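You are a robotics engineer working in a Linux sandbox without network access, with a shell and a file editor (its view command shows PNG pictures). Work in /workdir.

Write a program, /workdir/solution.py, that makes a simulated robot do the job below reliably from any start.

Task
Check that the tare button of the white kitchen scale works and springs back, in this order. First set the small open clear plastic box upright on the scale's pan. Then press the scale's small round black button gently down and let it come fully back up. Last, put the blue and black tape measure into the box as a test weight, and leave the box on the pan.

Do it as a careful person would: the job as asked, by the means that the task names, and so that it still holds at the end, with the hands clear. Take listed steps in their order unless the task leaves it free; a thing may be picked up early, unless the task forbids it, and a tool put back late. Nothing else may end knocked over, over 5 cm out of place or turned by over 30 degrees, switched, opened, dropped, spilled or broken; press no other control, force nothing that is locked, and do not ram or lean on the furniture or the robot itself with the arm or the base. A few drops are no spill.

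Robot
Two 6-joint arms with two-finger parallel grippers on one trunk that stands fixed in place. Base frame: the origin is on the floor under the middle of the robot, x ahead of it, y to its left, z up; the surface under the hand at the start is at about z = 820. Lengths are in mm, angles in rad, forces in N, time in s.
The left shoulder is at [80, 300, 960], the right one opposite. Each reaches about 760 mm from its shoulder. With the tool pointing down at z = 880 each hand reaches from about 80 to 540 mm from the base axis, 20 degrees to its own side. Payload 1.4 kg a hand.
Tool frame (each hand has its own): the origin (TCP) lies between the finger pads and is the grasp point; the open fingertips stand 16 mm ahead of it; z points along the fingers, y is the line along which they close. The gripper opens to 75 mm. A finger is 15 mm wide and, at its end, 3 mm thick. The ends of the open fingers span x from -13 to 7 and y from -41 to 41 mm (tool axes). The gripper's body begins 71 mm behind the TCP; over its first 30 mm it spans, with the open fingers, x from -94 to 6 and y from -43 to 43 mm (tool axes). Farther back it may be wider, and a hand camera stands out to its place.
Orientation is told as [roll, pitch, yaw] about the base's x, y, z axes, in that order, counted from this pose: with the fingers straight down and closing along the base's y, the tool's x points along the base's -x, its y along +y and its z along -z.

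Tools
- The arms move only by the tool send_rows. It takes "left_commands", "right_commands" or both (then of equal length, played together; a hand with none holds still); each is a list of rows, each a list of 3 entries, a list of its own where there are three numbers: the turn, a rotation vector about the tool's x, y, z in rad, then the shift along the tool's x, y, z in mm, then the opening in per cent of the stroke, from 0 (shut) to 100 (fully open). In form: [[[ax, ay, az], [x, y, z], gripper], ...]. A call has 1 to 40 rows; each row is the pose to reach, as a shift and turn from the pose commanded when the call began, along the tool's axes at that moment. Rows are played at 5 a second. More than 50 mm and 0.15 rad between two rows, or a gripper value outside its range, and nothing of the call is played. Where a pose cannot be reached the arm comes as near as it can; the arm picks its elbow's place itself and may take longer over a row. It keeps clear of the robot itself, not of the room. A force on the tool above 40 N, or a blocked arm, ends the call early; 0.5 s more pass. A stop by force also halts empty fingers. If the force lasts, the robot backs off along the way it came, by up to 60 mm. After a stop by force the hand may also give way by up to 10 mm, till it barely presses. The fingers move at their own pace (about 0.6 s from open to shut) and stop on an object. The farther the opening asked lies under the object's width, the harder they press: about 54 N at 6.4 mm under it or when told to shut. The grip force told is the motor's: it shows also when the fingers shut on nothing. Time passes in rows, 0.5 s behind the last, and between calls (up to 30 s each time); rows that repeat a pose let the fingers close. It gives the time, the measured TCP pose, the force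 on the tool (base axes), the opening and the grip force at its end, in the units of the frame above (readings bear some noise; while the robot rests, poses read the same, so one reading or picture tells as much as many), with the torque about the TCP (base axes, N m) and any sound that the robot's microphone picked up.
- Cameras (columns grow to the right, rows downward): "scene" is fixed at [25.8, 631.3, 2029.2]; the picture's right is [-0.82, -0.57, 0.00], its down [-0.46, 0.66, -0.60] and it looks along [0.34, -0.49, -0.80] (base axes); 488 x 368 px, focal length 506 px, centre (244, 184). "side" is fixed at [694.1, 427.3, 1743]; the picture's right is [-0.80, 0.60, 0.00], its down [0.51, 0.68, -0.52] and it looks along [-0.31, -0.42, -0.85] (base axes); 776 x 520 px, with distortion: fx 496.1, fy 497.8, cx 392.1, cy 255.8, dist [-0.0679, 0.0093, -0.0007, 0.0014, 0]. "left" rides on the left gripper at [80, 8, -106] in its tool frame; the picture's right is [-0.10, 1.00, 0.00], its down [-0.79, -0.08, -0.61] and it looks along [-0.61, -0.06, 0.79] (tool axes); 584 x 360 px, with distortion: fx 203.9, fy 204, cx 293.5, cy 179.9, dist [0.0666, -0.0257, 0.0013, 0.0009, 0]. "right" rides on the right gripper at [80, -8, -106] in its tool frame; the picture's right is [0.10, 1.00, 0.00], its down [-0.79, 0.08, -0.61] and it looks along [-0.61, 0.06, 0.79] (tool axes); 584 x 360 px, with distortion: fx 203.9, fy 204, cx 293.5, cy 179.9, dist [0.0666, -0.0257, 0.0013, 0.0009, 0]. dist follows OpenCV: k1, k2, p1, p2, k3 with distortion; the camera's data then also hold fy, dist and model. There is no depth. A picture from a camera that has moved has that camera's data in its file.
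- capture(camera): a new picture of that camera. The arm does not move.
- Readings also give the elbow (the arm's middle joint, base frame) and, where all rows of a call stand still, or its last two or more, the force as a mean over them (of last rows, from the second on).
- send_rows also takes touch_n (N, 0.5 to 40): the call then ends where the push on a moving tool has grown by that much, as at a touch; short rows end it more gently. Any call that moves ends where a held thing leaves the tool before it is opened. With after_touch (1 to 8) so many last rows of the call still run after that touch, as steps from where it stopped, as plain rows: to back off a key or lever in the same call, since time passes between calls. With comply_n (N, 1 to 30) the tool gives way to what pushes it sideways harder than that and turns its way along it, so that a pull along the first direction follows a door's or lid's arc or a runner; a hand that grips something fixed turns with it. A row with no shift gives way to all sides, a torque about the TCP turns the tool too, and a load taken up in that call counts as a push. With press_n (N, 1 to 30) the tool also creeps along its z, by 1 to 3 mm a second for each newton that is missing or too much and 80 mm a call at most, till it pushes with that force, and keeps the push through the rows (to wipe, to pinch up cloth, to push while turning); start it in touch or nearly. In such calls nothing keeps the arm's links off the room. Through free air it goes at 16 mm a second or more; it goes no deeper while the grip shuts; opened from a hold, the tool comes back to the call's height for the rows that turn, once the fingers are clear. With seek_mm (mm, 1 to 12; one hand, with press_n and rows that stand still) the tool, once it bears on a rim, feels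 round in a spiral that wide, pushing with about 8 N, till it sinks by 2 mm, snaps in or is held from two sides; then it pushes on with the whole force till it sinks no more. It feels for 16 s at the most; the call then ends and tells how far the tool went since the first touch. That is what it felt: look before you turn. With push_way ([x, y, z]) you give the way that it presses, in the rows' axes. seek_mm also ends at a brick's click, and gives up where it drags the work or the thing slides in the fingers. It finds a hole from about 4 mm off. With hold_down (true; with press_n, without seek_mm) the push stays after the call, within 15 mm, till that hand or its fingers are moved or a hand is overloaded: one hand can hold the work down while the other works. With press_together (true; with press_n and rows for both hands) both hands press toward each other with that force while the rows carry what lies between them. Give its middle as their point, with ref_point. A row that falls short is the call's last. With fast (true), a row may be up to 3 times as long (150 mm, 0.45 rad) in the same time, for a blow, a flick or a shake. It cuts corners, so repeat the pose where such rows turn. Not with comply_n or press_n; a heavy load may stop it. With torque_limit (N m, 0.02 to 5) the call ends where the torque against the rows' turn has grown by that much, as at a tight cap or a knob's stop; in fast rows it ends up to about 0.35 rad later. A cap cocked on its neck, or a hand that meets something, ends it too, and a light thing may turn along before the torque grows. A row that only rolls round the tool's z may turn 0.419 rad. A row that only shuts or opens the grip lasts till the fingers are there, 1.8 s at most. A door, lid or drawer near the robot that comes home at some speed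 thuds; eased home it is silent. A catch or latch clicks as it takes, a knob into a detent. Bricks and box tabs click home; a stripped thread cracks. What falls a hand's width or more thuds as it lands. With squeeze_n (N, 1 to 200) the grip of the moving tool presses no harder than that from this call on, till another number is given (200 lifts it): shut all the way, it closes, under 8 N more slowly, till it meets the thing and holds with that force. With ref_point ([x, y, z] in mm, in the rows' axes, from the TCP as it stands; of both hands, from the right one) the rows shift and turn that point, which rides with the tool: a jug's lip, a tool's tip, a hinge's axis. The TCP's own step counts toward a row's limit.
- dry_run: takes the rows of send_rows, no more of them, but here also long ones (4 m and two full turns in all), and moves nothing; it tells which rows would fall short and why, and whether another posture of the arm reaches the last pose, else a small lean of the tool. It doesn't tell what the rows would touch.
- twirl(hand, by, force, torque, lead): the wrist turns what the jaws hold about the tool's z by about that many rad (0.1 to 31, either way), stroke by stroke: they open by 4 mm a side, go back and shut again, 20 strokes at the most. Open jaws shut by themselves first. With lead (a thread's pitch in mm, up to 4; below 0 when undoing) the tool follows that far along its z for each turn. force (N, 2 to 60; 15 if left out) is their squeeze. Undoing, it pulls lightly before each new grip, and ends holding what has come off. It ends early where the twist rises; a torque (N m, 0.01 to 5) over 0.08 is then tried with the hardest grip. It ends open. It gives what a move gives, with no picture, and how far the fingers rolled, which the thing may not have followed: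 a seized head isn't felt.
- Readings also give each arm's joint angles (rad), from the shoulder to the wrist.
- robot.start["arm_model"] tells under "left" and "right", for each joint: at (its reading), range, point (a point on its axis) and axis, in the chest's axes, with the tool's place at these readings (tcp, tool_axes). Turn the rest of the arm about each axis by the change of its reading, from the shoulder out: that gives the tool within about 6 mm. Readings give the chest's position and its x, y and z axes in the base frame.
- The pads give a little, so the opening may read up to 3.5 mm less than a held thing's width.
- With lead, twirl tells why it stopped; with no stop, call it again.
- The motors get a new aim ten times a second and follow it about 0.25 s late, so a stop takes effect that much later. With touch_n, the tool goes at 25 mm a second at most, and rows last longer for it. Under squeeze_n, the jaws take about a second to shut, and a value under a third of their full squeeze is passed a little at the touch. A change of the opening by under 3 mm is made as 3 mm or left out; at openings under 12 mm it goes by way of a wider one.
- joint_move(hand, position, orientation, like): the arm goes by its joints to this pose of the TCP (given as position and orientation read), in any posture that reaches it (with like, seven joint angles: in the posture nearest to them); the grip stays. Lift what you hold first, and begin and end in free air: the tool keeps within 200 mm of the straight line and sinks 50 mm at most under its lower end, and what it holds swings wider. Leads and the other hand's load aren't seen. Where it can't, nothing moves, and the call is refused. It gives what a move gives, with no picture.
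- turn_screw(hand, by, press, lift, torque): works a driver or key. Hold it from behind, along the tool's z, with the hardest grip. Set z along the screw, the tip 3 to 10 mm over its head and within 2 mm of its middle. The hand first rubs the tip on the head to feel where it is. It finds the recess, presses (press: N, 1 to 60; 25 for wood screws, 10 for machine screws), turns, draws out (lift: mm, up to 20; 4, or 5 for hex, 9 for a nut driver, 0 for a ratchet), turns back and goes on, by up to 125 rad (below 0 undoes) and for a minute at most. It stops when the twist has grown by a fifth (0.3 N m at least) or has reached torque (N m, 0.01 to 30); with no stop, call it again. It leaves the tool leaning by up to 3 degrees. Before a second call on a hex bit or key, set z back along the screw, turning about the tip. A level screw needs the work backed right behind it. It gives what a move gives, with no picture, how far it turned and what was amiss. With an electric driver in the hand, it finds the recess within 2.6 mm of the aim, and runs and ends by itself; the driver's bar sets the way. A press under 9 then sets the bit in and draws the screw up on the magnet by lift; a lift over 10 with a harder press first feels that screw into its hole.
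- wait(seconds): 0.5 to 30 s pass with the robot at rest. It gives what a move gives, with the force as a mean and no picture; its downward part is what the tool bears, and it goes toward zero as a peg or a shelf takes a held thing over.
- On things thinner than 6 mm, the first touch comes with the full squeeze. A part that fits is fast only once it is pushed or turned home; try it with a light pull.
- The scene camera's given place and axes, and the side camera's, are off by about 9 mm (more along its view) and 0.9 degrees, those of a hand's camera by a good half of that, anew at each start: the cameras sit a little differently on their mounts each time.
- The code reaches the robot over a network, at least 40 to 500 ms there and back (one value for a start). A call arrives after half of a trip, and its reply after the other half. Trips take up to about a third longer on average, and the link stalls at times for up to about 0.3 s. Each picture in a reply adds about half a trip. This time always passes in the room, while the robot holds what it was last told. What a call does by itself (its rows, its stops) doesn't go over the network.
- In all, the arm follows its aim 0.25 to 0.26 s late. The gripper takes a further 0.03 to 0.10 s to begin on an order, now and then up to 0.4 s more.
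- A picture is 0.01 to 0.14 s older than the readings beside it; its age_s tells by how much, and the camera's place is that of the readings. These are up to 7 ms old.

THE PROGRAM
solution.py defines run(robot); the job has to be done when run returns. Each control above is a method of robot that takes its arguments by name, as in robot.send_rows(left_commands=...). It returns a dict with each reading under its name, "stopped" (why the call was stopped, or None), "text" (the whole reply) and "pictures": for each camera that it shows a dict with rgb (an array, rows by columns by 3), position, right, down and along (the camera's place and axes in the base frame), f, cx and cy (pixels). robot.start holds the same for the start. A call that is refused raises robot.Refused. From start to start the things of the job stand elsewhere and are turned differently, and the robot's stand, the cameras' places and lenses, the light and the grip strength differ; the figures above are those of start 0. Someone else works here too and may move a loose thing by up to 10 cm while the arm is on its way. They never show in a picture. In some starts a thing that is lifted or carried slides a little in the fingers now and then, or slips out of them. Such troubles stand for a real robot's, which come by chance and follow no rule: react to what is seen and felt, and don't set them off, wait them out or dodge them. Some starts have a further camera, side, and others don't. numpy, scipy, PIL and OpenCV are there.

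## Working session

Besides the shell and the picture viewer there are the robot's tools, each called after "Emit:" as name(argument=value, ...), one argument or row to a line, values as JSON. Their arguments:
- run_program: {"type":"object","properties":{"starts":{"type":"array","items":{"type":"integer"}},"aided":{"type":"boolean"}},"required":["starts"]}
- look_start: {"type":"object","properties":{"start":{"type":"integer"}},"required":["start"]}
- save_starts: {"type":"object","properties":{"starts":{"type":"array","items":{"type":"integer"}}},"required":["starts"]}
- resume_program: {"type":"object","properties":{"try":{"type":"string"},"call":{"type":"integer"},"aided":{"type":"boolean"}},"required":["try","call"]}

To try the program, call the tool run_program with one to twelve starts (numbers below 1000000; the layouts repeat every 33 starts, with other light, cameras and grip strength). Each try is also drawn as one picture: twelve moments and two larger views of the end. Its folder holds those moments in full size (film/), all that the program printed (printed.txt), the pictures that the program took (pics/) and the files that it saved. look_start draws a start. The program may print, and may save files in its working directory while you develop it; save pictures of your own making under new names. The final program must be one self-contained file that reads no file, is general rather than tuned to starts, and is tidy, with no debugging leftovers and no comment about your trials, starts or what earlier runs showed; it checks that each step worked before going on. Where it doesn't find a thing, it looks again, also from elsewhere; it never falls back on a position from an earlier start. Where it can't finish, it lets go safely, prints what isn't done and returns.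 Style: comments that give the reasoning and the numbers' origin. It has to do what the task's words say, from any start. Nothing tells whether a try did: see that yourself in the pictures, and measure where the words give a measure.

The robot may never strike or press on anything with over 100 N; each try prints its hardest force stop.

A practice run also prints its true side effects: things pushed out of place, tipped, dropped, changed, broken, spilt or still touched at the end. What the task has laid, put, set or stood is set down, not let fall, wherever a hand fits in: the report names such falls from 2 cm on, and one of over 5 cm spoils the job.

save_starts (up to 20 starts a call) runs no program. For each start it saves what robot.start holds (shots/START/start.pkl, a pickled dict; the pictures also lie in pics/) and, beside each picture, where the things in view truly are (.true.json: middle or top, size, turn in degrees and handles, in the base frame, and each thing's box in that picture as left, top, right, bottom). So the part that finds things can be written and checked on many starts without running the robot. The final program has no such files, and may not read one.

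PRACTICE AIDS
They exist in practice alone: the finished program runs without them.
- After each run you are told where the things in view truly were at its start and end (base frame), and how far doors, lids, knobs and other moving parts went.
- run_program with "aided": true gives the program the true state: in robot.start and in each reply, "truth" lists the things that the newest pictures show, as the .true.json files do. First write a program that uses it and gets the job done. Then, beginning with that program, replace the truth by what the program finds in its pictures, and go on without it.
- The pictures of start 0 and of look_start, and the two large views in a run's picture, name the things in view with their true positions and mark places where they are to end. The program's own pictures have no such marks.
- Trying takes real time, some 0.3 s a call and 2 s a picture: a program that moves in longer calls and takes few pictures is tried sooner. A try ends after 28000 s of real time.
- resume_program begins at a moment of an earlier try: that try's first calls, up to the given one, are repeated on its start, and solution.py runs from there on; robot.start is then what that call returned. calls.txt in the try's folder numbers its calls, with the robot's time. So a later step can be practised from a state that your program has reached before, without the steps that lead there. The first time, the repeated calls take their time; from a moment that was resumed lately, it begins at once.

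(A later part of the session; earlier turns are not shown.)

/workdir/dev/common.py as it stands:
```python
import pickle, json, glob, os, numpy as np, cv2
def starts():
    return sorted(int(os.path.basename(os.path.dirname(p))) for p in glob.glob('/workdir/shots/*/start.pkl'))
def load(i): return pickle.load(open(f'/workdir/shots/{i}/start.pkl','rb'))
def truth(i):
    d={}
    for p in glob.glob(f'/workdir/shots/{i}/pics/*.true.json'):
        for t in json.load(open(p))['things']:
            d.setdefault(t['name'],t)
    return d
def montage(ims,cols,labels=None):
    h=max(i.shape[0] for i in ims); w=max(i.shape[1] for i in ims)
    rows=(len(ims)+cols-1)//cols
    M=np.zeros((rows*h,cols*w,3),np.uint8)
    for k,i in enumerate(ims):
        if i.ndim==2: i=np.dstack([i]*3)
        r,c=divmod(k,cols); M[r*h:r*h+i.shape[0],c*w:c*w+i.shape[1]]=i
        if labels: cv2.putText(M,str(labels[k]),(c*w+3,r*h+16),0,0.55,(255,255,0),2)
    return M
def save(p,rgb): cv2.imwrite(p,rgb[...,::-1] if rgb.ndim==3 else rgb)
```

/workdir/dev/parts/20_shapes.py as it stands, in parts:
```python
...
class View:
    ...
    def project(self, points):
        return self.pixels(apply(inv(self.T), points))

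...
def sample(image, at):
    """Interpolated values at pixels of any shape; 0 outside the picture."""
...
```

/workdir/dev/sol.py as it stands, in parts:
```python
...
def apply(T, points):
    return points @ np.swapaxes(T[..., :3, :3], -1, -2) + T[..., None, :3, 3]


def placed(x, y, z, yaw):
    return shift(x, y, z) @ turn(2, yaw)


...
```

```bash
cd /workdir; cat dev/parts/20_shapes.py; cat dev/parts/30_scale.py
```

```text
# ---------------------------------------------------------------- shapes
# Each thing has its own frame, with the origin under its middle on the surface
# that it stands on and x along its long side.

def outline(a, b, radius, step):
    """Points and outward normals round a rounded rectangle of half sides a and b."""
    points, normals = [], []
    for k, corner in enumerate([(1, 1), (-1, 1), (-1, -1), (1, -1)]):
        count = int(radius * np.pi / 2 / step + 0.5)
        for share in (np.arange(count) + 0.5) / max(count, 1):
            n = np.array([np.cos((k + share) * np.pi / 2), np.sin((k + share) * np.pi / 2)])
            points.append(np.multiply(corner, [a - radius, b - radius]) + radius * n)
            normals.append(n)
        n = np.array([(0, 1), (-1, 0), (0, -1), (1, 0)][k], float)
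        half = (a, b)[k % 2] - radius
        count = int(2 * half / step + 0.5)
        for share in (np.arange(count) + 0.5) / max(count, 1):
            points.append(n * [a, b] + np.array([-n[1], n[0]]) * half * (2 * share - 1))
            normals.append(n)
    return np.array(points), np.array(normals)


def ring(a, b, radius, z, step, middle=(0, 0)):
    """A level outline as rows of point and outward normal."""
    points, normals = outline(a, b, radius, step)
    return np.c_[points + middle, np.full(len(points), z), normals, np.zeros(len(points))]


def block(xs, ys, zs):
    return np.array(list(itertools.product(xs, ys, zs)), float)


# A finger is a wedge: its edge on the camera's side is straight, the other
# slants by 42 degrees. Rows: tool z, from x, to x, thickness. The end is as
# the task gives it; the rest is measured from the hand cameras' pictures.
FINGER = [(16, -6, 7, 3), (8, -13, 7, 5), (0, -20, 7, 8), (-10, -29, 7, 12), (-20, -38, 7, 15),
          (-31, -48, 7, 19), (-42, -58, 7, 22), (-60, -90, 8, 23), (-71, -90, 8, 23)]
BODY = block((-94, -60, -25, 8), (-45, 0, 45), (-60, -101))
WRIST = block((-76, -12), (-32, 32), (-101, -150, -200))
STALK = np.vstack([block((15, 45), (-10, 10), (-105, -120)), block((70, 102), (-22, 22), (-98, -130))])


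def finger(sign, opening):
    return np.array([(x, sign * (opening / 2 + y), z) for z, x0, x1, thick in FINGER
                     for x in (x0, (x0 + x1) / 2, x1) for y in (0, thick)], float)


def hand_points(opening):
    return np.vstack([finger(1, opening), finger(-1, opening), BODY, WRIST, STALK])


def arm_parts(hand, q, opening):
    """The arm as convex clouds in the base frame; the first three are what its own camera sees."""
    frames = chain(hand, q)
    parts = [apply(frames[-1], p) for p in (finger(1, opening), finger(-1, opening), BODY, WRIST, STALK)]
    # The links are some 80 mm thick; the wrist's motor stands out 110 mm ahead.
    link = np.vstack([45 * np.eye(3), -45 * np.eye(3), block((-26, 26), (-26, 26), (-26, 26))])
    parts += [np.vstack([apply(a, link), apply(b, link)]) for a, b in zip(frames[:3], frames[1:4])]
    return parts + [apply(frames[3], block((-110, 0), (-35, 35), (-45, 35)))]


# ---------------------------------------------------------------- pictures

class View:
    """A picture with its camera's pose T (x right, y down, z along the view)."""

    def __init__(self, name, picture):
        self.name = name
        self.rgb = np.asarray(picture["rgb"])
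        self.grey = cv2.cvtColor(self.rgb, cv2.COLOR_RGB2GRAY).astype(np.float32)
        axes = np.array([picture["right"], picture["down"], picture["along"]], float).T
        self.given = self.T = pose(Rotation.from_matrix(axes).as_matrix(), picture["position"])
        self.focal = (picture["f"], picture.get("fy") or picture["f"])
        self.centre = (picture["cx"], picture["cy"])
        self.dist = np.zeros(5) if picture.get("dist") is None else np.array(picture["dist"], float)
        self.free = np.ones_like(self.grey)
        self.joints = self.opening = None
        self.cache = {}

    def pixels(self, local):
        """Pixels of points given in the camera's frame; those behind it land far outside."""
        z = np.maximum(local[..., 2], 1e-3)
        x, y = local[..., 0] / z, local[..., 1] / z
        k1, k2, p1, p2, k3 = self.dist
        r2 = np.minimum(x * x + y * y, 3.5)  # beyond the picture's corner the polynomial folds back
        radial = 1 + r2 * (k1 + r2 * (k2 + r2 * k3))
        u = x * radial + 2 * p1 * x * y + p2 * (r2 + 2 * np.minimum(x * x, r2))
        v = y * radial + 2 * p2 * x * y + p1 * (r2 + 2 * np.minimum(y * y, r2))
        return np.clip(np.stack([u, v], -1) * self.focal + self.centre, -5000, 5000)

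    def project(self, points):
        return self.pixels(apply(inv(self.T), points))

    def cover(self, parts, margin):
        """Mask of the convex clouds' outlines, grown by margin pixels."""
        mask = np.zeros(self.grey.shape, np.uint8)
        for part in parts:
            local = apply(inv(self.T), part)
            local = local[local[:, 2] > 15]
            if len(local) > 2:
                cv2.fillConvexPoly(mask, cv2.convexHull(self.pixels(local).round().astype(np.int32)), 1)
        return cv2.dilate(mask, cv2.getStructuringElement(cv2.MORPH_ELLIPSE, (2 * margin + 1,) * 2))

    def hide(self, parts, margin):
        """Marks what the clouds cover, and the picture's border, as telling nothing."""
        self.free = 1 - self.cover(parts, margin).astype(np.float32)
        self.free[:2] = self.free[-2:] = self.free[:, :2] = self.free[:, -2:] = 0
        self.cache.clear()

    def slope(self, blur):
        """Gradient of the grey picture per pixel, and 0 where the robot is in the way."""
        if blur not in self.cache:
            soft = cv2.GaussianBlur(self.grey, (0, 0), blur)
            self.cache[blur] = np.dstack([cv2.Sobel(soft, -1, *d) / 8 * self.free for d in ((1, 0), (0, 1))])
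        return self.cache[blur]

    def edges(self, to_camera, model):
        """Pixels and outward unit normals in the picture of a ring model's rows."""
        points, out = model[:, :3], model[:, 3:6]
        at = self.pixels(apply(to_camera, points))
        along = self.pixels(apply(to_camera, points + np.cross(UP, out))) - at
        normal = along[..., ::-1] * [1, -1] / (np.linalg.norm(along, axis=-1, keepdims=True) + 1e-9)
        outward = self.pixels(apply(to_camera, points + out)) - at
        return at, normal * np.sign((outward * normal).sum(-1, keepdims=True))


def sample(image, at):
    """Interpolated values at pixels of any shape; 0 outside the picture."""
    flat = at.reshape(-1, 2).astype(np.float32)
    rows = np.zeros((-(-len(flat) // 512) * 512, 2), np.float32)  # OpenCV wants a map with short sides
    rows[:len(flat)] = flat
    values = cv2.remap(image, rows.reshape(-1, 512, 2), None, cv2.INTER_LINEAR, borderValue=0)
    return values.reshape((-1,) + image.shape[2:])[:len(flat)].reshape(at.shape[:-1] + image.shape[2:])


def sweep(views, model, respond, area, step, yaws, base=TABLE):
    """The best standing poses of a ring model within area (x0, x1, y0, y1).

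    respond(view, pixels, normals) tells how well an edge of the model's kind is
    seen there. It is worked out once for each height and direction on a level
    grid, so that every pose costs only a sum of shifted copies.
    """
    pad = int(np.linalg.norm(model[:, :2], axis=1).max() / step) + 2
    xs = np.arange(area[0] - pad * step, area[1] + pad * step, step)
    ys = np.arange(area[2] - pad * step, area[3] + pad * step, step)
    X, Y = np.meshgrid(xs, ys, indexing="ij")
    ways = 24
    layers = {z: np.zeros((ways,) + X.shape, np.float32) for z in set(model[:, 2])}
    for view, (z, layer) in itertools.product(views, layers.items()):
        points = np.dstack([X, Y, np.full_like(X, base + z)])
        at = view.project(points)
        du, dv = (view.project(points + d) - at for d in np.eye(3)[:2])
        for k in range(ways):
            along = dv * np.cos(2 * np.pi * k / ways) - du * np.sin(2 * np.pi * k / ways)
            normal = along[..., ::-1] * [-1, 1] / (np.linalg.norm(along, axis=-1, keepdims=True) + 1e-9)
            layer[k] += cv2.dilate(respond(view, at, normal).astype(np.float32), np.ones((2, 2)))
    nx, ny = len(xs) - 2 * pad, len(ys) - 2 * pad
    score = np.zeros((len(yaws), nx, ny), np.float32)
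    for total, yaw in zip(score, yaws):
        cells = np.ceil(apply(turn(2, yaw), model[:, :3])[:, :2] / step).astype(int) + pad
        way = np.round((np.arctan2(model[:, 4], model[:, 3]) + yaw) * ways / 2 / np.pi).astype(int) % ways
        for (i, j), k, z in zip(cells, way, model[:, 2]):
            total += layers[z][k, i:i + nx, j:j + ny]
    best, found = score.max(0), []
    for _ in range(5):
        i, j = np.unravel_index(best.argmax(), best.shape)
        found.append(placed(xs[i + pad], ys[j + pad], base, yaws[score[:, i, j].argmax()]))
        best[max(i - 4, 0):i + 5, max(j - 4, 0):j + 5] = -np.inf
    return found


def climb(score, T, spread, rounds=9, tries=120):
    """Improves a pose by ever closer samples; spread is that of its six numbers."""
    rng = np.random.default_rng(0)
    spread = np.array(spread, float)
    for _ in range(rounds):
        steps = rng.normal(size=(tries, 6)) * spread
        steps[0] = 0
        moves = shift(*steps[:, :3].T)
        moves[:, :3, :3] = Rotation.from_rotvec(steps[:, 3:]).as_matrix()
        values = score(T @ moves)
        T, best = T @ moves[values.argmax()], values.max()
        spread *= 0.7
    return T, best


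# ---------------------------------------------------------------- the scale
# Measured from level views of the scale: a white top of 220 x 170 with a
# bevelled edge, the display and the 18 mm button at its near (-x) end, and the
# pan, 140 x 146, behind them.

SCALE_HALF = (110.0, 85.0, 21.0)
PAN = np.array([18.0, 0.0, 18.0])
BUTTON = np.array([-86.0, -55.0, 21.0])  # middle of its top
SCALE_RIM = ring(*SCALE_HALF, 16.8, 6)
BUTTON_RIM = ring(8.7, 8.7, 8.7, 19.7, 4, BUTTON[:2])
DISPLAY_RIM = ring(12, 30, 0, 18, 5, (-86, 0))
WORK_AREA = (330, 830, -600, 600)  # what the hands can get at on the top


def scale_edges(eye):
    """Edges of the scale seen from eye; their normals point to the brighter side."""
    top, button = SCALE_RIM.copy(), BUTTON_RIM.copy()
    # On the sides that face the camera, the outline is the foot of the white
    # side band, and the foot of the button.
    for rim, foot in ((top, 13.5), (button, 18.0)):
        rim[((eye - rim[:, :3]) * rim[:, 3:]).sum(1) > 0, 2] = foot
    top[:, 3:] *= -1
    return np.vstack([top, button, DISPLAY_RIM])


def brighter(view, at, normal, blur=1.5):
    """How clearly the picture gets brighter along the normal, up to 1."""
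    slope = sample(view.slope(blur), at)
    across = (slope * normal).sum(-1)
    along = np.abs((slope * normal[..., ::-1] * [1, -1]).sum(-1))
    return np.clip((across - along) / 4, -0.3, 1)


def fit_to_scale(view, camera, window=8):
    """Fits the camera's pose in the scale's frame to the scale's edges, from a guess.

    Gives the pose, its covariance and the share of all edge points that agree,
    or None if the scale is not there.
    """
    soft, guess = cv2.GaussianBlur(view.grey, (0, 0), 0.7), camera
    for reach in [w for w in (12, 8, 5, 3, 2, 2) if w <= window]:
        model = scale_edges(camera[:3, 3])
        at, normal = view.edges(inv(camera), model)
        offsets = np.arange(-reach - 0.5, reach + 0.6, 0.25)
        line = at[:, None] + offsets[:, None] * normal[:, None]
        profile = sample(soft, line)
        rise = (profile[:, 4:] - profile[:, :-4]) * (sample(view.free, line[:, 2:-2]) > 0.99)
        peak = rise.argmax(1)
        ok = (rise.max(1) > 3) & (peak > 0) & (peak < rise.shape[1] - 1) & (sample(view.free, at) > 0.99)
        if ok.sum() < 40:
            return None
        seen, normal, points = (at + offsets[2:-2][peak, None] * normal)[ok], normal[ok], model[ok, :3]

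        def misfit(x):
            now = camera @ nudge(x)
            return np.r_[((view.pixels(apply(inv(now), points)) - seen) * normal).sum(1),
                         six(inv(guess) @ now) / [40, 40, 40, 0.1, 0.1, 0.1]]

        result = least_squares(misfit, np.zeros(6), loss="cauchy", f_scale=max(0.4, reach / 4),
                               x_scale=[1, 1, 1, 0.003, 0.003, 0.003], max_nfev=12)
        camera = camera @ nudge(result.x)
    agree = np.zeros(len(model), bool)
    agree[ok] = np.abs(result.fun[:-6]) < 0.8
    visible = sample(view.free, at) > 0.99
    marks = np.arange(len(model)) >= len(SCALE_RIM)
    # Any white oblong has the outline; button and display tell that it is the scale, and which way round.
    if agree.sum() < 0.7 * visible.sum() or agree[marks].sum() < max(10, 0.4 * visible[marks].sum()):
        return None
    return camera, np.linalg.inv(result.jac.T @ result.jac) * 0.3 ** 2, agree.mean()


def best_fit(fits):
    return max((f for f in fits if f), key=lambda f: f[2], default=None)


def search_scale(view, area=WORK_AREA):
    """The fit of a camera to the scale, wherever that stands."""
    model = scale_edges(np.array([0, 0, 1000]))[::2]
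    model[:, 2] = 17
    guesses = sweep([view], model, brighter, area, 4, deg(np.arange(0, 360, 5)))
    return best_fit(fit_to_scale(view, inv(S) @ view.T, 5) for S in guesses[:3])


def match_scale(view, scale, doubt):
    """The fit of a camera to the scale, when the camera's direction may be off by doubt."""
    camera = inv(scale) @ view.T
    steps = np.linspace(-doubt, doubt, 2 * int(doubt / deg(0.6)) + 1)
    a, b, c = grid(steps, steps, np.array([-0.5, 0, 0.5]) * doubt)
    cameras = camera @ turn(0, a) @ turn(1, b) @ turn(2, c)
    score = brighter(view, *view.edges(inv(cameras), scale_edges(camera[:3, 3])[::2]), blur=2.5).sum(1)
    fits = []
    for _ in range(3):
        k = score.argmax()
        fits.append(fit_to_scale(view, cameras[k], 12))
        score[np.hypot(a - a[k], b - b[k]) < deg(1.5)] = -np.inf
    return best_fit(fits)


# ---------------------------------------------------------------- calibration
# The hands truly lie some degrees from where they are read. One offset for each
# joint and a shift of the hand's camera on its mount explain that to about a
# millimetre, so these are fitted to pictures of the scale, whose shape is known.

JOINT_DOUBT = deg([1.2, 1.5, 1.5, 2.0, 2.5, 3.0])
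HAND_CAMERA_DOUBT = np.array([5, 5, 9, *deg([0.4] * 3)])    # the task's figures
FIXED_CAMERA_DOUBT = np.array([9, 9, 15, *deg([0.8] * 3)])
PLAY = np.array([1.2, 1.2, 1.2, *deg([0.25] * 3)])          # backlash: differs from pose to pose
TIPS = block([5.0], (-38.7, 38.7), [15.0])                   # where the open fingers' outlines peak


class Calibration:
    def __init__(self, nominal):
        """nominal: each camera's given pose, in its tool's frame if it rides on a hand."""
        self.nominal = nominal
        self.error = {name: np.zeros(12 if name in HANDS else 6) for name in nominal}
        self.scale = None
        self.fits = []
        self.tips = {}

    def offsets(self, hand):
        return self.error[hand][6:]

    def mount(self, name):
        return self.nominal[name] @ nudge(self.error[name][:6])

    def camera(self, view):
        if view.name not in HANDS:
            return self.mount(view.name)
        return forward(view.name, view.joints + self.offsets(view.name)) @ self.mount(view.name)

    def count(self, name):
        return sum(view.name == name for view, _, _ in self.fits)

    def add(self, view, fit):
        camera, covariance, _ = fit
        if view.name in HANDS:
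            covariance = covariance + np.diag(PLAY ** 2)
        self.fits.append((view, inv(camera), np.linalg.inv(np.linalg.cholesky(covariance))))
        if self.scale is None:
            self.scale = view.T @ inv(camera)
        self.solve()

    def add_tips(self, views):
        """Finds the open fingertips: in pictures of one hand they alone stay dark throughout."""
        view = views[0]
        steady = np.percentile([v.grey / np.median(v.grey) for v in views], 70, axis=0).astype(np.float32)
        found = []
        for u, v in view.pixels(apply(inv(self.mount(view.name)), TIPS)):
            at = np.dstack(np.meshgrid(u + np.arange(-18, 18, 0.2), v + np.arange(-18, 18, 0.2)))
            patch = sample(steady, at)
            # Halfway from the finger's grey to that of the background round it.
            level = (np.percentile(patch[-40:], 10) + np.percentile(patch[:40], 40)) / 2
            _, labels = cv2.connectedComponents((patch < level).astype(np.uint8))
            dark = labels == np.bincount(labels[-1], minlength=2)[1:].argmax() + 1
            rows = np.flatnonzero(dark.any(1))
            if not len(rows) or rows[0] == 0:
                return
            found.append(at[rows[0]:rows[0] + 5][dark[rows[0]:rows[0] + 5]].mean(0))
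        self.tips[view.name] = (view, np.array(found))
        self.solve()

    def solve(self):
        names = list(self.error)
        doubt = np.concatenate([np.r_[HAND_CAMERA_DOUBT, JOINT_DOUBT] if n in HANDS else FIXED_CAMERA_DOUBT
                                for n in names])
        cuts = np.cumsum([len(self.error[n]) for n in names])[:-1]

        def misfit(x):
            self.scale = placed(x[0], x[1], TABLE, x[2] / 100)
            self.error = dict(zip(names, np.split(x[3:] * doubt, cuts)))
            rows = [weight @ six(back @ inv(self.scale) @ self.camera(view)) for view, back, weight in self.fits]
            rows += [(view.pixels(apply(inv(self.mount(hand)), TIPS)) - found).ravel() / 0.6
                     for hand, (view, found) in self.tips.items()]
            return np.concatenate(rows + [x[3:]])

        start = np.r_[self.scale[:2, 3], 100 * yaw_of(self.scale), np.concatenate(list(self.error.values())) / doubt]
        misfit(least_squares(misfit, start, loss="soft_l1", f_scale=2.5, max_nfev=25).x)
```

```bash
cd /workdir; cat solution.py | tail -120; cat dev/t6.py dev/t7.py dev/t8.py; ls runs/004_start0 runs/004_start0/*/ | head -60; cat shots/0/pics/*scene*.true.json | head -80
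```

```text
import numpy as np
from scipy.spatial.transform import Rotation as Ro
DOWN=np.diag([-1.,1,-1])
def rot(v): return Ro.from_rotvec(v).as_matrix()
def Rz(a): return rot([0,0,a])
def Ry(a): return rot([0,a,0])
def Rx(a): return rot([a,0,0])
def R_of(rpy): return Ro.from_euler('xyz',rpy).as_matrix()@DOWN
def rpy_of(R): return Ro.from_matrix(R@DOWN).as_euler('xyz')
def tool(yaw,tilt,side=0.): return Rz(yaw)@Rx(side)@Ry(-tilt)@DOWN
def fk(model,q,chest=np.array([0,0,960.])):
    R=np.eye(3);t=np.zeros(3);axes=[]
    for i in range(7):
        a=np.array(model['axis'][i],float)
        if not a.any(): continue
        a/=np.linalg.norm(a); p=np.array(model['point'][i])
        axes.append((R@p+t+chest,R@a))
        Ri=rot(a*(q[i]-model['at'][i])); t=t+R@(p-Ri@p); R=R@Ri
    return R@np.array(model['tcp'])+t+chest, R@np.array(model['tool_axes']).T, axes

QMIN=np.array([-2.583,-1.536,0.035,-1.536,0.035,-2.059]); QMAX=np.array([3.019,2.059,3.054,1.536,3.107,2.059])
def ik(h,p,R):
    sg=1 if h=='right' else -1
    base=np.array([60,-300*sg,960.])
    W=p-44*R[:,0]-166.3*R[:,2]-base
    az=np.arctan2(W[1],W[0]); r=np.hypot(W[0],W[1])
    M=Rz(-az)@R
    q5=np.arcsin(np.clip(-M[1,2],-1,1)); a4=np.arctan2(M[0,2],M[2,2])%(2*np.pi); q6=np.arctan2(M[1,0],M[1,1])
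    u=r-20-74*np.sin(a4); v=W[2]-74*np.cos(a4); d=np.hypot(u,v)
    L1,L2=264,np.hypot(245,60); off=np.arctan2(60,245)
    c=(d*d-L1*L1-L2*L2)/(2*L1*L2)
    e=np.arccos(np.clip(c,-1,1)); q2=np.arctan2(u,v)-np.arctan2(L2*np.sin(e),L1+L2*np.cos(e)); q3=e+off
    q=np.array([sg*az,q2,q3,a4-q2-q3,np.pi/2+sg*q5,sg*q6])
    return q,L1+L2-d,min((q-QMIN).min(),(QMAX-q).min())
import pickle
def fkq(h,q):
    sg=1 if h=='right' else -1
    a2=q[1];a3=a2+q[2];a4=a3+q[3]
    u=20+264*np.sin(a2)+245*np.sin(a3)-60*np.cos(a3)+74*np.sin(a4); v=264*np.cos(a2)+245*np.cos(a3)+60*np.sin(a3)+74*np.cos(a4)
    Z=Rz(sg*q[0]); R=Z@Ry(a4)@Rx(sg*(q[4]-np.pi/2))@Rz(sg*q[5])
    return np.array([60,-300*sg,960.])+Z@[u,0,v]+R@[44,0,166.3],R
class A:
    def __init__(s,robot): s.r=robot; s.last=robot.start; s.log=[('start',robot.start,robot.start)]
    def pose(s,h): return np.array(s.last[h+'_position']),R_of(s.last[h+'_orientation'])
    def go(s,h,p,R,g=100):
        p0,R0=s.pose(h); q0=ik(h,p0,R0)[0]; q1,sl,mg=ik(h,p,R)
        if sl<8 or mg<0.02: print('skip',h,p,sl,mg); return False
        n=int(max(np.linalg.norm(p-p0)/30,np.abs(q1-q0).max()/0.08))+2
        rows=[]
        for k in range(1,n+1):
            pk,Rk=fkq(h,q0+(q1-q0)*k/n)
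            rows.append([Ro.from_matrix(R0.T@Rk).as_rotvec().tolist(),(R0.T@(pk-p0)).tolist(),g])
        s.last=s.r.send_rows(**{h+'_commands':rows+rows[-1:]})
        p1,R1=s.pose(h); print(h,n,'err',(p1-p).round(1),np.degrees(Ro.from_matrix(R1@R.T).as_rotvec()).round(1),s.last['stopped'],s.last[h+'_force'],s.last.get(h+'_mean force'))
        return True
    def cap(s,c): s.log.append((c,s.last,s.r.capture(camera=c)))
def run(robot):
    a=A(robot); d2=np.radians
    T={t['name']:t for t in robot.start['truth']}
    pan=np.array(T['kitchen scale pan']['top'])
    for h in ('left','right'):
        p,R=a.pose(h); a.go(h,p+[0,0,100],R)
    for h,sg in (('right',-1),('left',1)):
        a.go(h,np.array([230,520*sg,1020]),tool(sg*0.9,0.2))
    a.cap('scene')
    for h,sg in (('right',-1),('left',1)):
        base=np.array([60,300*sg]); d=pan[:2]-base; az=np.degrees(np.arctan2(d[1],d[0])); D=np.linalg.norm(d)
        for (daz,r,z,roll,tilt,side,g) in [(sg*30,400,1000,0,8,0,100),(sg*15,400,1000,0,8,0,100),(0,400,1000,0,8,0,100),(0,440,1020,0,20,0,100),(0,440,1020,45,20,0,100),(0,440,1020,90,20,0,100),(0,440,1020,0,20,0,100),(0,440,1020,-45,20,0,100),(0,440,1020,-90,20,0,100),(0,440,1020,0,20,0,0),(0,D-100,950,0,15,0,0),(0,D-100,950,0,35,0,0),(0,D-100,950,0,35,20,50),(0,D-100,950,0,35,-20,50),(0,D-100,950,0,50,0,100),(0,D-50,980,0,45,0,100),(0,400,1000,0,8,0,100)]:
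            t=d2(az+daz); p=np.array([base[0]+r*np.cos(t),base[1]+r*np.sin(t),z])
            if a.go(h,p,tool(t,d2(tilt),d2(side))@Rz(d2(roll)),g): a.cap(h)
        a.go(h,np.array([230,520*sg,1020]),tool(sg*0.9,0.2))
    pickle.dump(a.log,open('log.pkl','wb'))
from common import *; from sol import *
import time
np.set_printoptions(precision=1,suppress=True,linewidth=200)
def mk(name,pic,rd,cal):
    v=View(name,pic)
    q={h:inverse(h,read_pose(rd,h)) for h in HANDS}
    if name in HANDS: v.joints=q[name]; v.opening=rd[name+'_gripper_width']
    v.T=cal.camera(v); parts=[]
    for h in HANDS:
        P=arm_parts(h,q[h]+cal.offsets(h),rd[h+'_gripper_width']); parts+=P[:3] if h==name else P
    v.hide(parts,6); return v
def newcal(s):
    return Calibration({n:(inv(read_pose(s,n)) if n in HANDS else np.eye(4))@View(n,p).given for n,p in s['pictures'].items()})
if __name__=='__main__':
  bad=[];errs=[];t0=time.time()
  for i in starts():
    s=load(i); cal=newcal(s); c=np.array(truth(i)['kitchen scale pan']['top'])-[18,0,18]
    for n in ('scene','side'):
        v=mk(n,s['pictures'][n],s,cal); f=search_scale(v)
        if f is None: im=v.rgb.copy(); im[v.free<.5]//=2; bad.append((f'{i}{n}',cv2.resize(im,(488,368)))); continue
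        S=v.T@inv(f[0]); cal2=newcal(s); cal2.add(v,f); e=cal2.scale[:2,3]-c[:2]; errs.append(np.r_[e,np.degrees(yaw_of(cal2.scale)),f[2]])
  errs=np.array(errs); print(len(errs),errs.std(0),abs(errs).max(0),errs[:,3].min(),time.time()-t0,[b[0] for b in bad])
  if bad: save('z.png',montage([b[1] for b in bad][:12],4,[b[0] for b in bad]))
from t6 import *
out={}
for st in (0,1,2,5):
    L=pickle.load(open(f'../runs/004_start{st}/log.pkl','rb')); s=L[0][1]; cal=newcal(s); c=np.array(truth(st)['kitchen scale']['centre'])
    t0=time.time(); v=mk('scene',L[1][2]['pictures']['scene'],L[1][1],cal); cal.add(v,search_scale(v)); V=[v]; fails=0; recs=[L[1]]
    for h in ('right','left'):
        vs=[]
        for nm,rd,r in [l for l in L[2:] if l[0]==h]:
            v=mk(nm,r['pictures'][nm],rd,cal); f=match_scale(v,cal.scale,deg(9 if cal.count(h)==0 else 4))
            if f: cal.add(v,f)
            else: fails+=1
            if v.opening>73: vs.append(v)
            recs.append((nm,rd,r))
        T=apply(inv(cal.mount(h)),TIPS); pred=vs[0].pixels(T); e0=cal.error[h].copy()
        cal.add_tips(vs[:6]); print(' ',h,'tips pred-found',(pred-cal.tips[h][1]).ravel(),'mount',e0[:3],'->',cal.error[h][:3],np.degrees(cal.error[h][3:]))
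    print(st,'fails',fails,'scale err',cal.scale[:2,3]-c[:2],np.degrees(yaw_of(cal.scale)).round(2),'t',time.time()-t0)
    # re-solve with the true scale place for measuring shapes
    D=placed(c[0],c[1],TABLE,0)@inv(cal.scale); V=[]
    for nm,rd,r in recs:
        v=mk(nm,r['pictures'][nm],rd,cal); f=fit_to_scale(v,inv(cal.scale)@v.T,5)
        v.T=D@(cal.scale@f[0] if f and f[2]>.7 and nm!='scene' else v.T); v.cache={}; V.append(v)
    out[st]=V
pickle.dump(out,open('calviews.pkl','wb'))
from t6 import *
out=pickle.load(open('calviews.pkl','rb')); ims=[];ims2=[]
def crop(v,c,R,pts,S=380):
    u=v.project(c[None])[0]; d=np.linalg.norm(c-v.T[:3,3]); h=R*v.focal[0]/apply(inv(v.T),c[None])[0,2]*1.15
    if not(h*.6<u[0]<v.grey.shape[1]-h*.6 and h*.5<u[1]<v.grey.shape[0]-h*.5) or sample(v.free,v.project(pts)).mean()<.97: return None
    k=S/2/h; im=cv2.warpAffine(v.rgb,np.array([[k,0,S/2-u[0]*k],[0,k,S/2-u[1]*k]]),(S,S),flags=cv2.INTER_CUBIC)
    lo,hi=np.percentile(im,[1,97]); im=np.clip((im-lo)/(hi-lo)*220,0,255).astype(np.uint8)
    for p in (v.project(pts)-u)*k+S/2: cv2.circle(im,(int(p[0]),int(p[1])),1,(255,0,0),-1)
    return h,im
for st,V in out.items():
    t=truth(st); b=t['small lidded box']; T=placed(*b['centre'][:2],TABLE,deg(b['yaw']))
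    pts=apply(T,np.vstack([ring(81,45,20,60,10),ring(68,34,14,1,10)])[:,:3]); c=[crop(v,np.array(b['centre']),95,pts) for v in V]; c=sorted([x for x in c if x],key=lambda x:-x[0]); ims+=[x[1] for x in c[:1]+c[2:3]+c[4:5]]
    b=t['tape measure']; T=placed(*b['centre'][:2],TABLE,deg(b['yaw'])); P,_=outline(36,33.5,0,8)
    pts=apply(T,np.vstack([np.c_[P[:,0],np.full(len(P),y),P[:,1]+33.5] for y in (-16,16)])); c=[crop(v,np.array(b['centre']),55,pts) for v in V]; c=sorted([x for x in c if x],key=lambda x:-x[0]); ims2+=[x[1] for x in c[:1]+c[2:3]+c[5:6]]
save('z.png',montage(ims[:10]+ims2[:10],5))
runs/004_start0:
calls.txt
film
film.png
log.pkl
pics
printed.txt
solution.py

runs/004_start0/film/:
00_0s.png
01_11s.png
02_23s.png
03_32s.png
04_43s.png
05_54s.png
06_65s.png
07_77s.png
08_91s.png
09_96s.png
10_109s.png
11_120s.png

runs/004_start0/pics/:
000_left.json
000_left.png
000_right.json
000_right.png
000_scene.json
000_scene.png
000_side.json
000_side.png
006_scene.json
006_scene.png
008_right.json
008_right.png
011_right.json
011_right.png
013_right.json
013_right.png
015_right.json
015_right.png
018_right.json
018_right.png
020_right.json
020_right.png
023_right.json
023_right.png
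025_right.json
025_right.png
028_right.json
028_right.png
030_right.json
030_right.png
033_right.json
033_right.png
036_right.json
036_right.png
038_right.json
038_right.png
{"time_s": 0.0, "things": [{"name": "small lidded box", "centre": [534.0, -248.0, 850.0], "size": [162.0, 90.0, 61.0], "yaw": -111.0, "tilt": 0, "foot_top_z": [820.0, 881.0], "box": [244, 121, 295, 166]}, {"name": "kitchen scale pan", "top": [525.0, 70.0, 838.0], "size": [146.0, 140.0], "yaw": -90.0}, {"name": "kitchen scale tare button", "centre": [421.0, 15.0, 839.0], "handles": [[421.0, 15.0, 841.0]], "moves": "slides", "axis": [0.0, 0.0, -1.0], "now": -0.0, "shut_open": [0.0, 2.0], "box": [250, 222, 256, 228]}, {"name": "tape measure", "centre": [542.0, 339.0, 853.0], "size": [72.0, 32.0, 67.0], "yaw": -75.0, "tilt": 1, "foot_top_z": [820.0, 887.0], "box": [127, 274, 152, 308]}, {"name": "marker pen", "centre": [477.0, 500.0, 829.0], "size": [135.0, 20.0, 18.0], "yaw": 90.0, "tilt": 0, "foot_top_z": [820.0, 838.0], "box": [104, 336, 138, 368]}, {"name": "kitchen scale", "centre": [507.0, 70.0, 829.0], "size": [170.0, 220.0, 18.0], "yaw": -90.0, "tilt": 0, "foot_top_z": [820.0, 838.0], "box": [168, 187, 263, 242]}, {"name": "glass storage jar", "centre": [737.0, -130.0, 886.0], "size": [80.0, 80.0, 131.0], "yaw": 90.0, "tilt": 0, "foot_top_z": [820.0, 951.0], "box": [179, 119, 208, 156]}, {"name": "lid", "centre": [737.0, -130.0, 954.0], "size": [80.0, 80.0, 20.0], "yaw": 90.0, "tilt": 0, "foot_top_z": [944.0, 964.0], "box": [178, 104, 206, 128]}, {"name": "thread cone", "centre": [795.0, 315.0, 879.0], "size": [70.0, 70.0, 118.0], "yaw": 90.0, "tilt": 0, "foot_top_z": [820.0, 938.0], "box": [57, 209, 90, 247]}, {"name": "wide funnel", "centre": [697.0, 30.0, 857.0], "size": [130.0, 130.0, 75.0],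 "yaw": 90.0, "tilt": 0, "foot_top_z": [820.0, 895.0], "box": [150, 163, 194, 204]}, {"name": "top packing chest drawer", "centre": [585.0, 0.0, 644.0], "handles": [[404.0, 0.0, 677.0]], "moves": "slides", "axis": [-1.0, 0.0, 0.0], "now": 0.0, "shut_open": [0.0, 368.0], "box": [200, 180, 297, 328]}, {"name": "thread cone", "centre": [820.0, 230.0, 879.0], "size": [70.0, 70.0, 118.0], "yaw": 90.0, "tilt": 0, "foot_top_z": [820.0, 938.0], "box": [74, 183, 105, 221]}, {"name": "desk lamp cord", "centre": [829.0, -377.0, 848.0], "corners": [[768.0, -496.0, 828.0], [768.0, -496.0, 828.0], [880.0, -325.0, 872.0], [876.0, -325.0, 844.0]], "top_z": 950.0, "box": [196, 64, 253, 96]}, {"name": "thread cone", "centre": [820.0, 420.0, 879.0], "size": [70.0, 70.0, 118.0], "yaw": 90.0, "tilt": 0, "foot_top_z": [820.0, 938.0], "box": [18, 233, 54, 272]}, {"name": "thread cone", "centre": [795.0, 505.0, 879.0], "size": [70.0, 70.0, 118.0], "yaw": 90.0, "tilt": 0, "foot_top_z": [820.0, 938.0], "box": [0, 263, 36, 302]}]}
```

View /workdir/start0/pics/000_side.png

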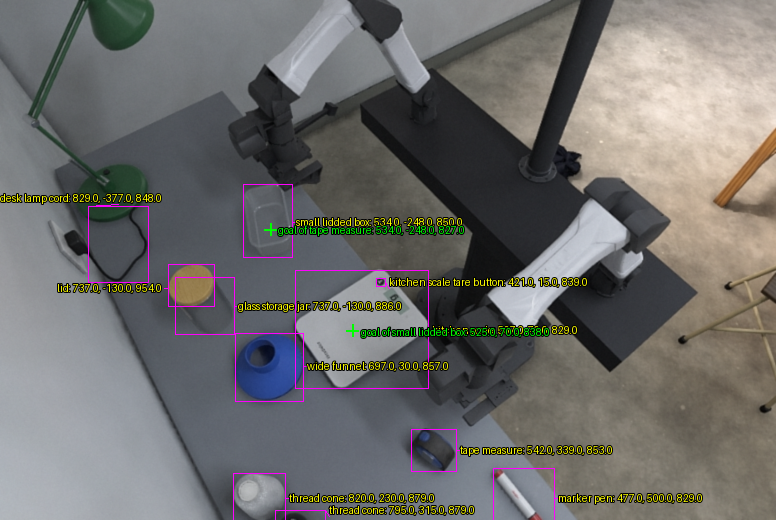

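```bash
cd /workdir/dev; python t8.py; python - <<'E'
from common import *
import numpy as np
for i in starts()[:33]:
    t=truth(i); b=t['small lidded box']; p=t['kitchen scale pan']; m=t['tape measure']
    print(i,'box',b['centre'][:2],b['yaw'],'pan',p['top'][:2],'tape',m['centre'][:2],m['yaw'],m['tilt'])
E
```

```text
0 box [534.0, -248.0] -111.0 pan [525.0, 70.0] tape [542.0, 339.0] -75.0 1
1 box [532.0, -213.0] -125.0 pan [518.0, 26.0] tape [582.0, 246.0] -171.0 1
2 box [596.0, -310.0] 50.0 pan [618.0, -60.0] tape [580.0, 119.0] -135.0 1
3 box [636.0, -291.0] 102.0 pan [690.0, 20.0] tape [659.0, 264.0] -146.0 1
4 box [573.0, -191.0] -2.0 pan [518.0, 42.0] tape [562.0, 198.0] -97.0 1
5 box [591.0, -204.0] -134.0 pan [568.0, 29.0] tape [480.0, 195.0] 3.0 1
6 box [526.0, -284.0] 121.0 pan [585.0, -30.0] tape [601.0, 309.0] -70.0 1
7 box [526.0, -282.0] 154.0 pan [518.0, -65.0] tape [567.0, 158.0] -32.0 1
8 box [581.0, -177.0] 89.0 pan [568.0, 75.0] tape [507.0, 330.0] 70.0 1
9 box [589.0, -241.0] 154.0 pan [601.0, 70.0] tape [470.0, 340.0] -108.0 1
10 box [527.0, -269.0] 18.0 pan [568.0, -64.0] tape [503.0, 148.0] -56.0 1
11 box [444.0, -190.0] 5.0 pan [518.0, 126.0] tape [628.0, 270.0] -26.0 1
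12 box [448.0, -207.0] 86.0 pan [518.0, 20.0] tape [548.0, 351.0] -3.0 1
13 box [612.0, -353.0] -2.0 pan [568.0, -97.0] tape [495.0, 182.0] 95.0 1
14 box [635.0, -310.0] 152.0 pan [568.0, -67.0] tape [552.0, 79.0] -88.0 1
15 box [546.0, -202.0] 30.0 pan [518.0, 82.0] tape [404.0, 279.0] -89.0 1
17 box [659.0, -429.0] -38.0 pan [618.0, -149.0] tape [641.0, 38.0] 61.0 1
18 box [546.0, -209.0] 23.0 pan [518.0, 40.0] tape [470.0, 278.0] 103.0 1
19 box [600.0, -365.0] 143.0 pan [568.0, -90.0] tape [564.0, 170.0] -8.0 1
20 box [535.0, -270.0] 108.0 pan [536.0, -30.0] tape [485.0, 99.0] 180.0 1
21 box [551.0, -328.0] 172.0 pan [568.0, -134.0] tape [537.0, 4.0] 60.0 1
22 box [538.0, -342.0] 120.0 pan [568.0, -13.0] tape [475.0, 223.0] 164.0 1
23 box [532.0, -323.0] -128.0 pan [565.0, -30.0] tape [656.0, 251.0] 122.0 1
24 box [424.0, -174.0] 105.0 pan [555.0, 20.0] tape [630.0, 205.0] 42.0 1
25 box [544.0, -374.0] 87.0 pan [568.0, -25.0] tape [482.0, 137.0] 105.0 1
26 box [563.0, -213.0] 55.0 pan [618.0, -6.0] tape [501.0, 151.0] 175.0 1
27 box [671.0, -211.0] -143.0 pan [605.0, 20.0] tape [536.0, 152.0] -152.0 1
29 box [598.0, -283.0] -79.0 pan [521.0, 20.0] tape [524.0, 242.0] 114.0 1
30 box [630.0, -211.0] -175.0 pan [618.0, -18.0] tape [519.0, 223.0] 22.0 1
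31 box [613.0, -160.0] 91.0 pan [518.0, 65.0] tape [419.0, 303.0] 101.0 1
32 box [607.0, -395.0] -175.0 pan [618.0, -82.0] tape [575.0, 124.0] 1.0 1
33 box [534.0, -248.0] -111.0 pan [525.0, 70.0] tape [542.0, 339.0] -75.0 1
34 box [532.0, -213.0] -125.0 pan [518.0, 26.0] tape [582.0, 246.0] -171.0 1
```

View /workdir/dev/z.png

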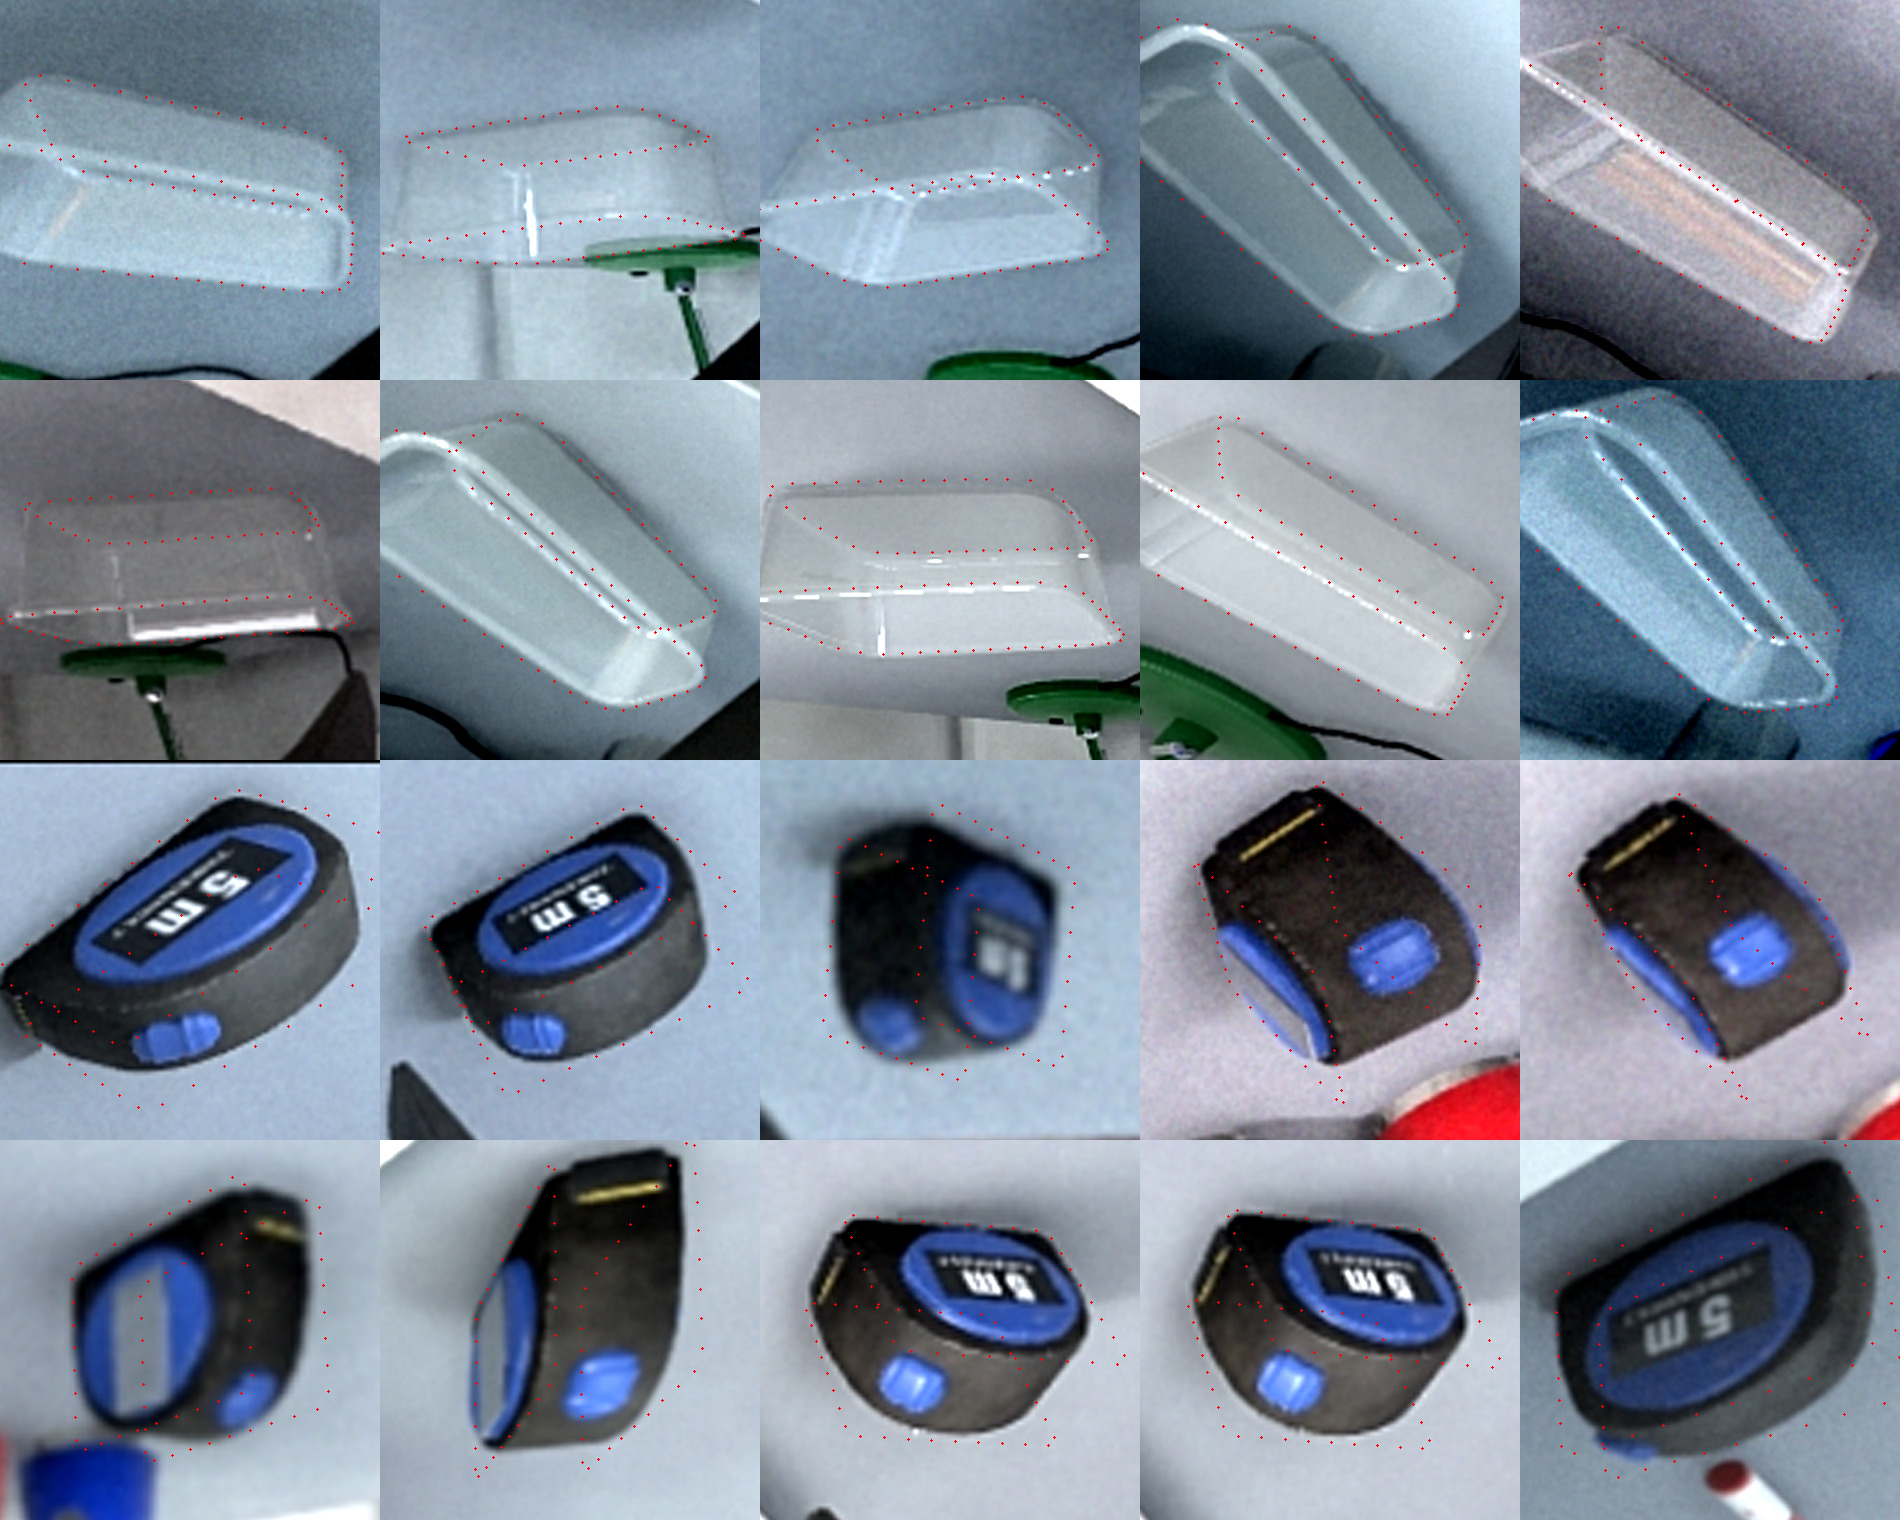

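```bash
cd /workdir/dev; cat > t9.py <<'E'
from t6 import *
out=pickle.load(open('calviews.pkl','rb')); ims=[]
def rect(v,P):
    im=sample(v.rgb.astype(np.float32),v.project(P)); lo,hi=np.percentile(im,[1,97]); return np.clip((im-lo)/(hi-lo)*220,0,255).astype(np.uint8)
C=[]
for st,V in out.items():
    b=truth(st)['tape measure']; T=placed(*b['centre'][:2],TABLE,deg(b['yaw']))
    for v in V:
        e=apply(inv(T),v.T[None,:3,3])[0]-[0,0,33]; d=np.linalg.norm(e); s=np.sign(e[1])
        X,Z=np.meshgrid(np.arange(-50,50,.25),np.arange(85,-15,-.25)); P=apply(T,np.dstack([X,np.full_like(X,s*14.5),Z]))
        if sample(v.free,v.project(P[60:-60,50:-50])).mean()<.999: continue
        C.append((abs(e[1])/d**2*v.focal[0],st,s,v,P))
C.sort(key=lambda c:-c[0])
L=[]
for s in (1,-1):
  for c in [c for c in C if c[2]==s][:8:2]:
    im=rect(c[3],c[4])
    for k in range(-40,41,10): cv2.line(im,(200+4*k,0),(200+4*k,400),(255,0,0) if k==0 else (255,160,160),1)
    for k in range(0,80,10): cv2.line(im,(0,340-4*k),(400,340-4*k),(255,0,0) if k==0 else (255,160,160),1)
    ims.append(im); L.append(f'{c[1]} {c[2]} {c[0]:.2f}')
save('z.png',montage(ims,4,L))
E
python t9.py
```

```text
(no output)
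```

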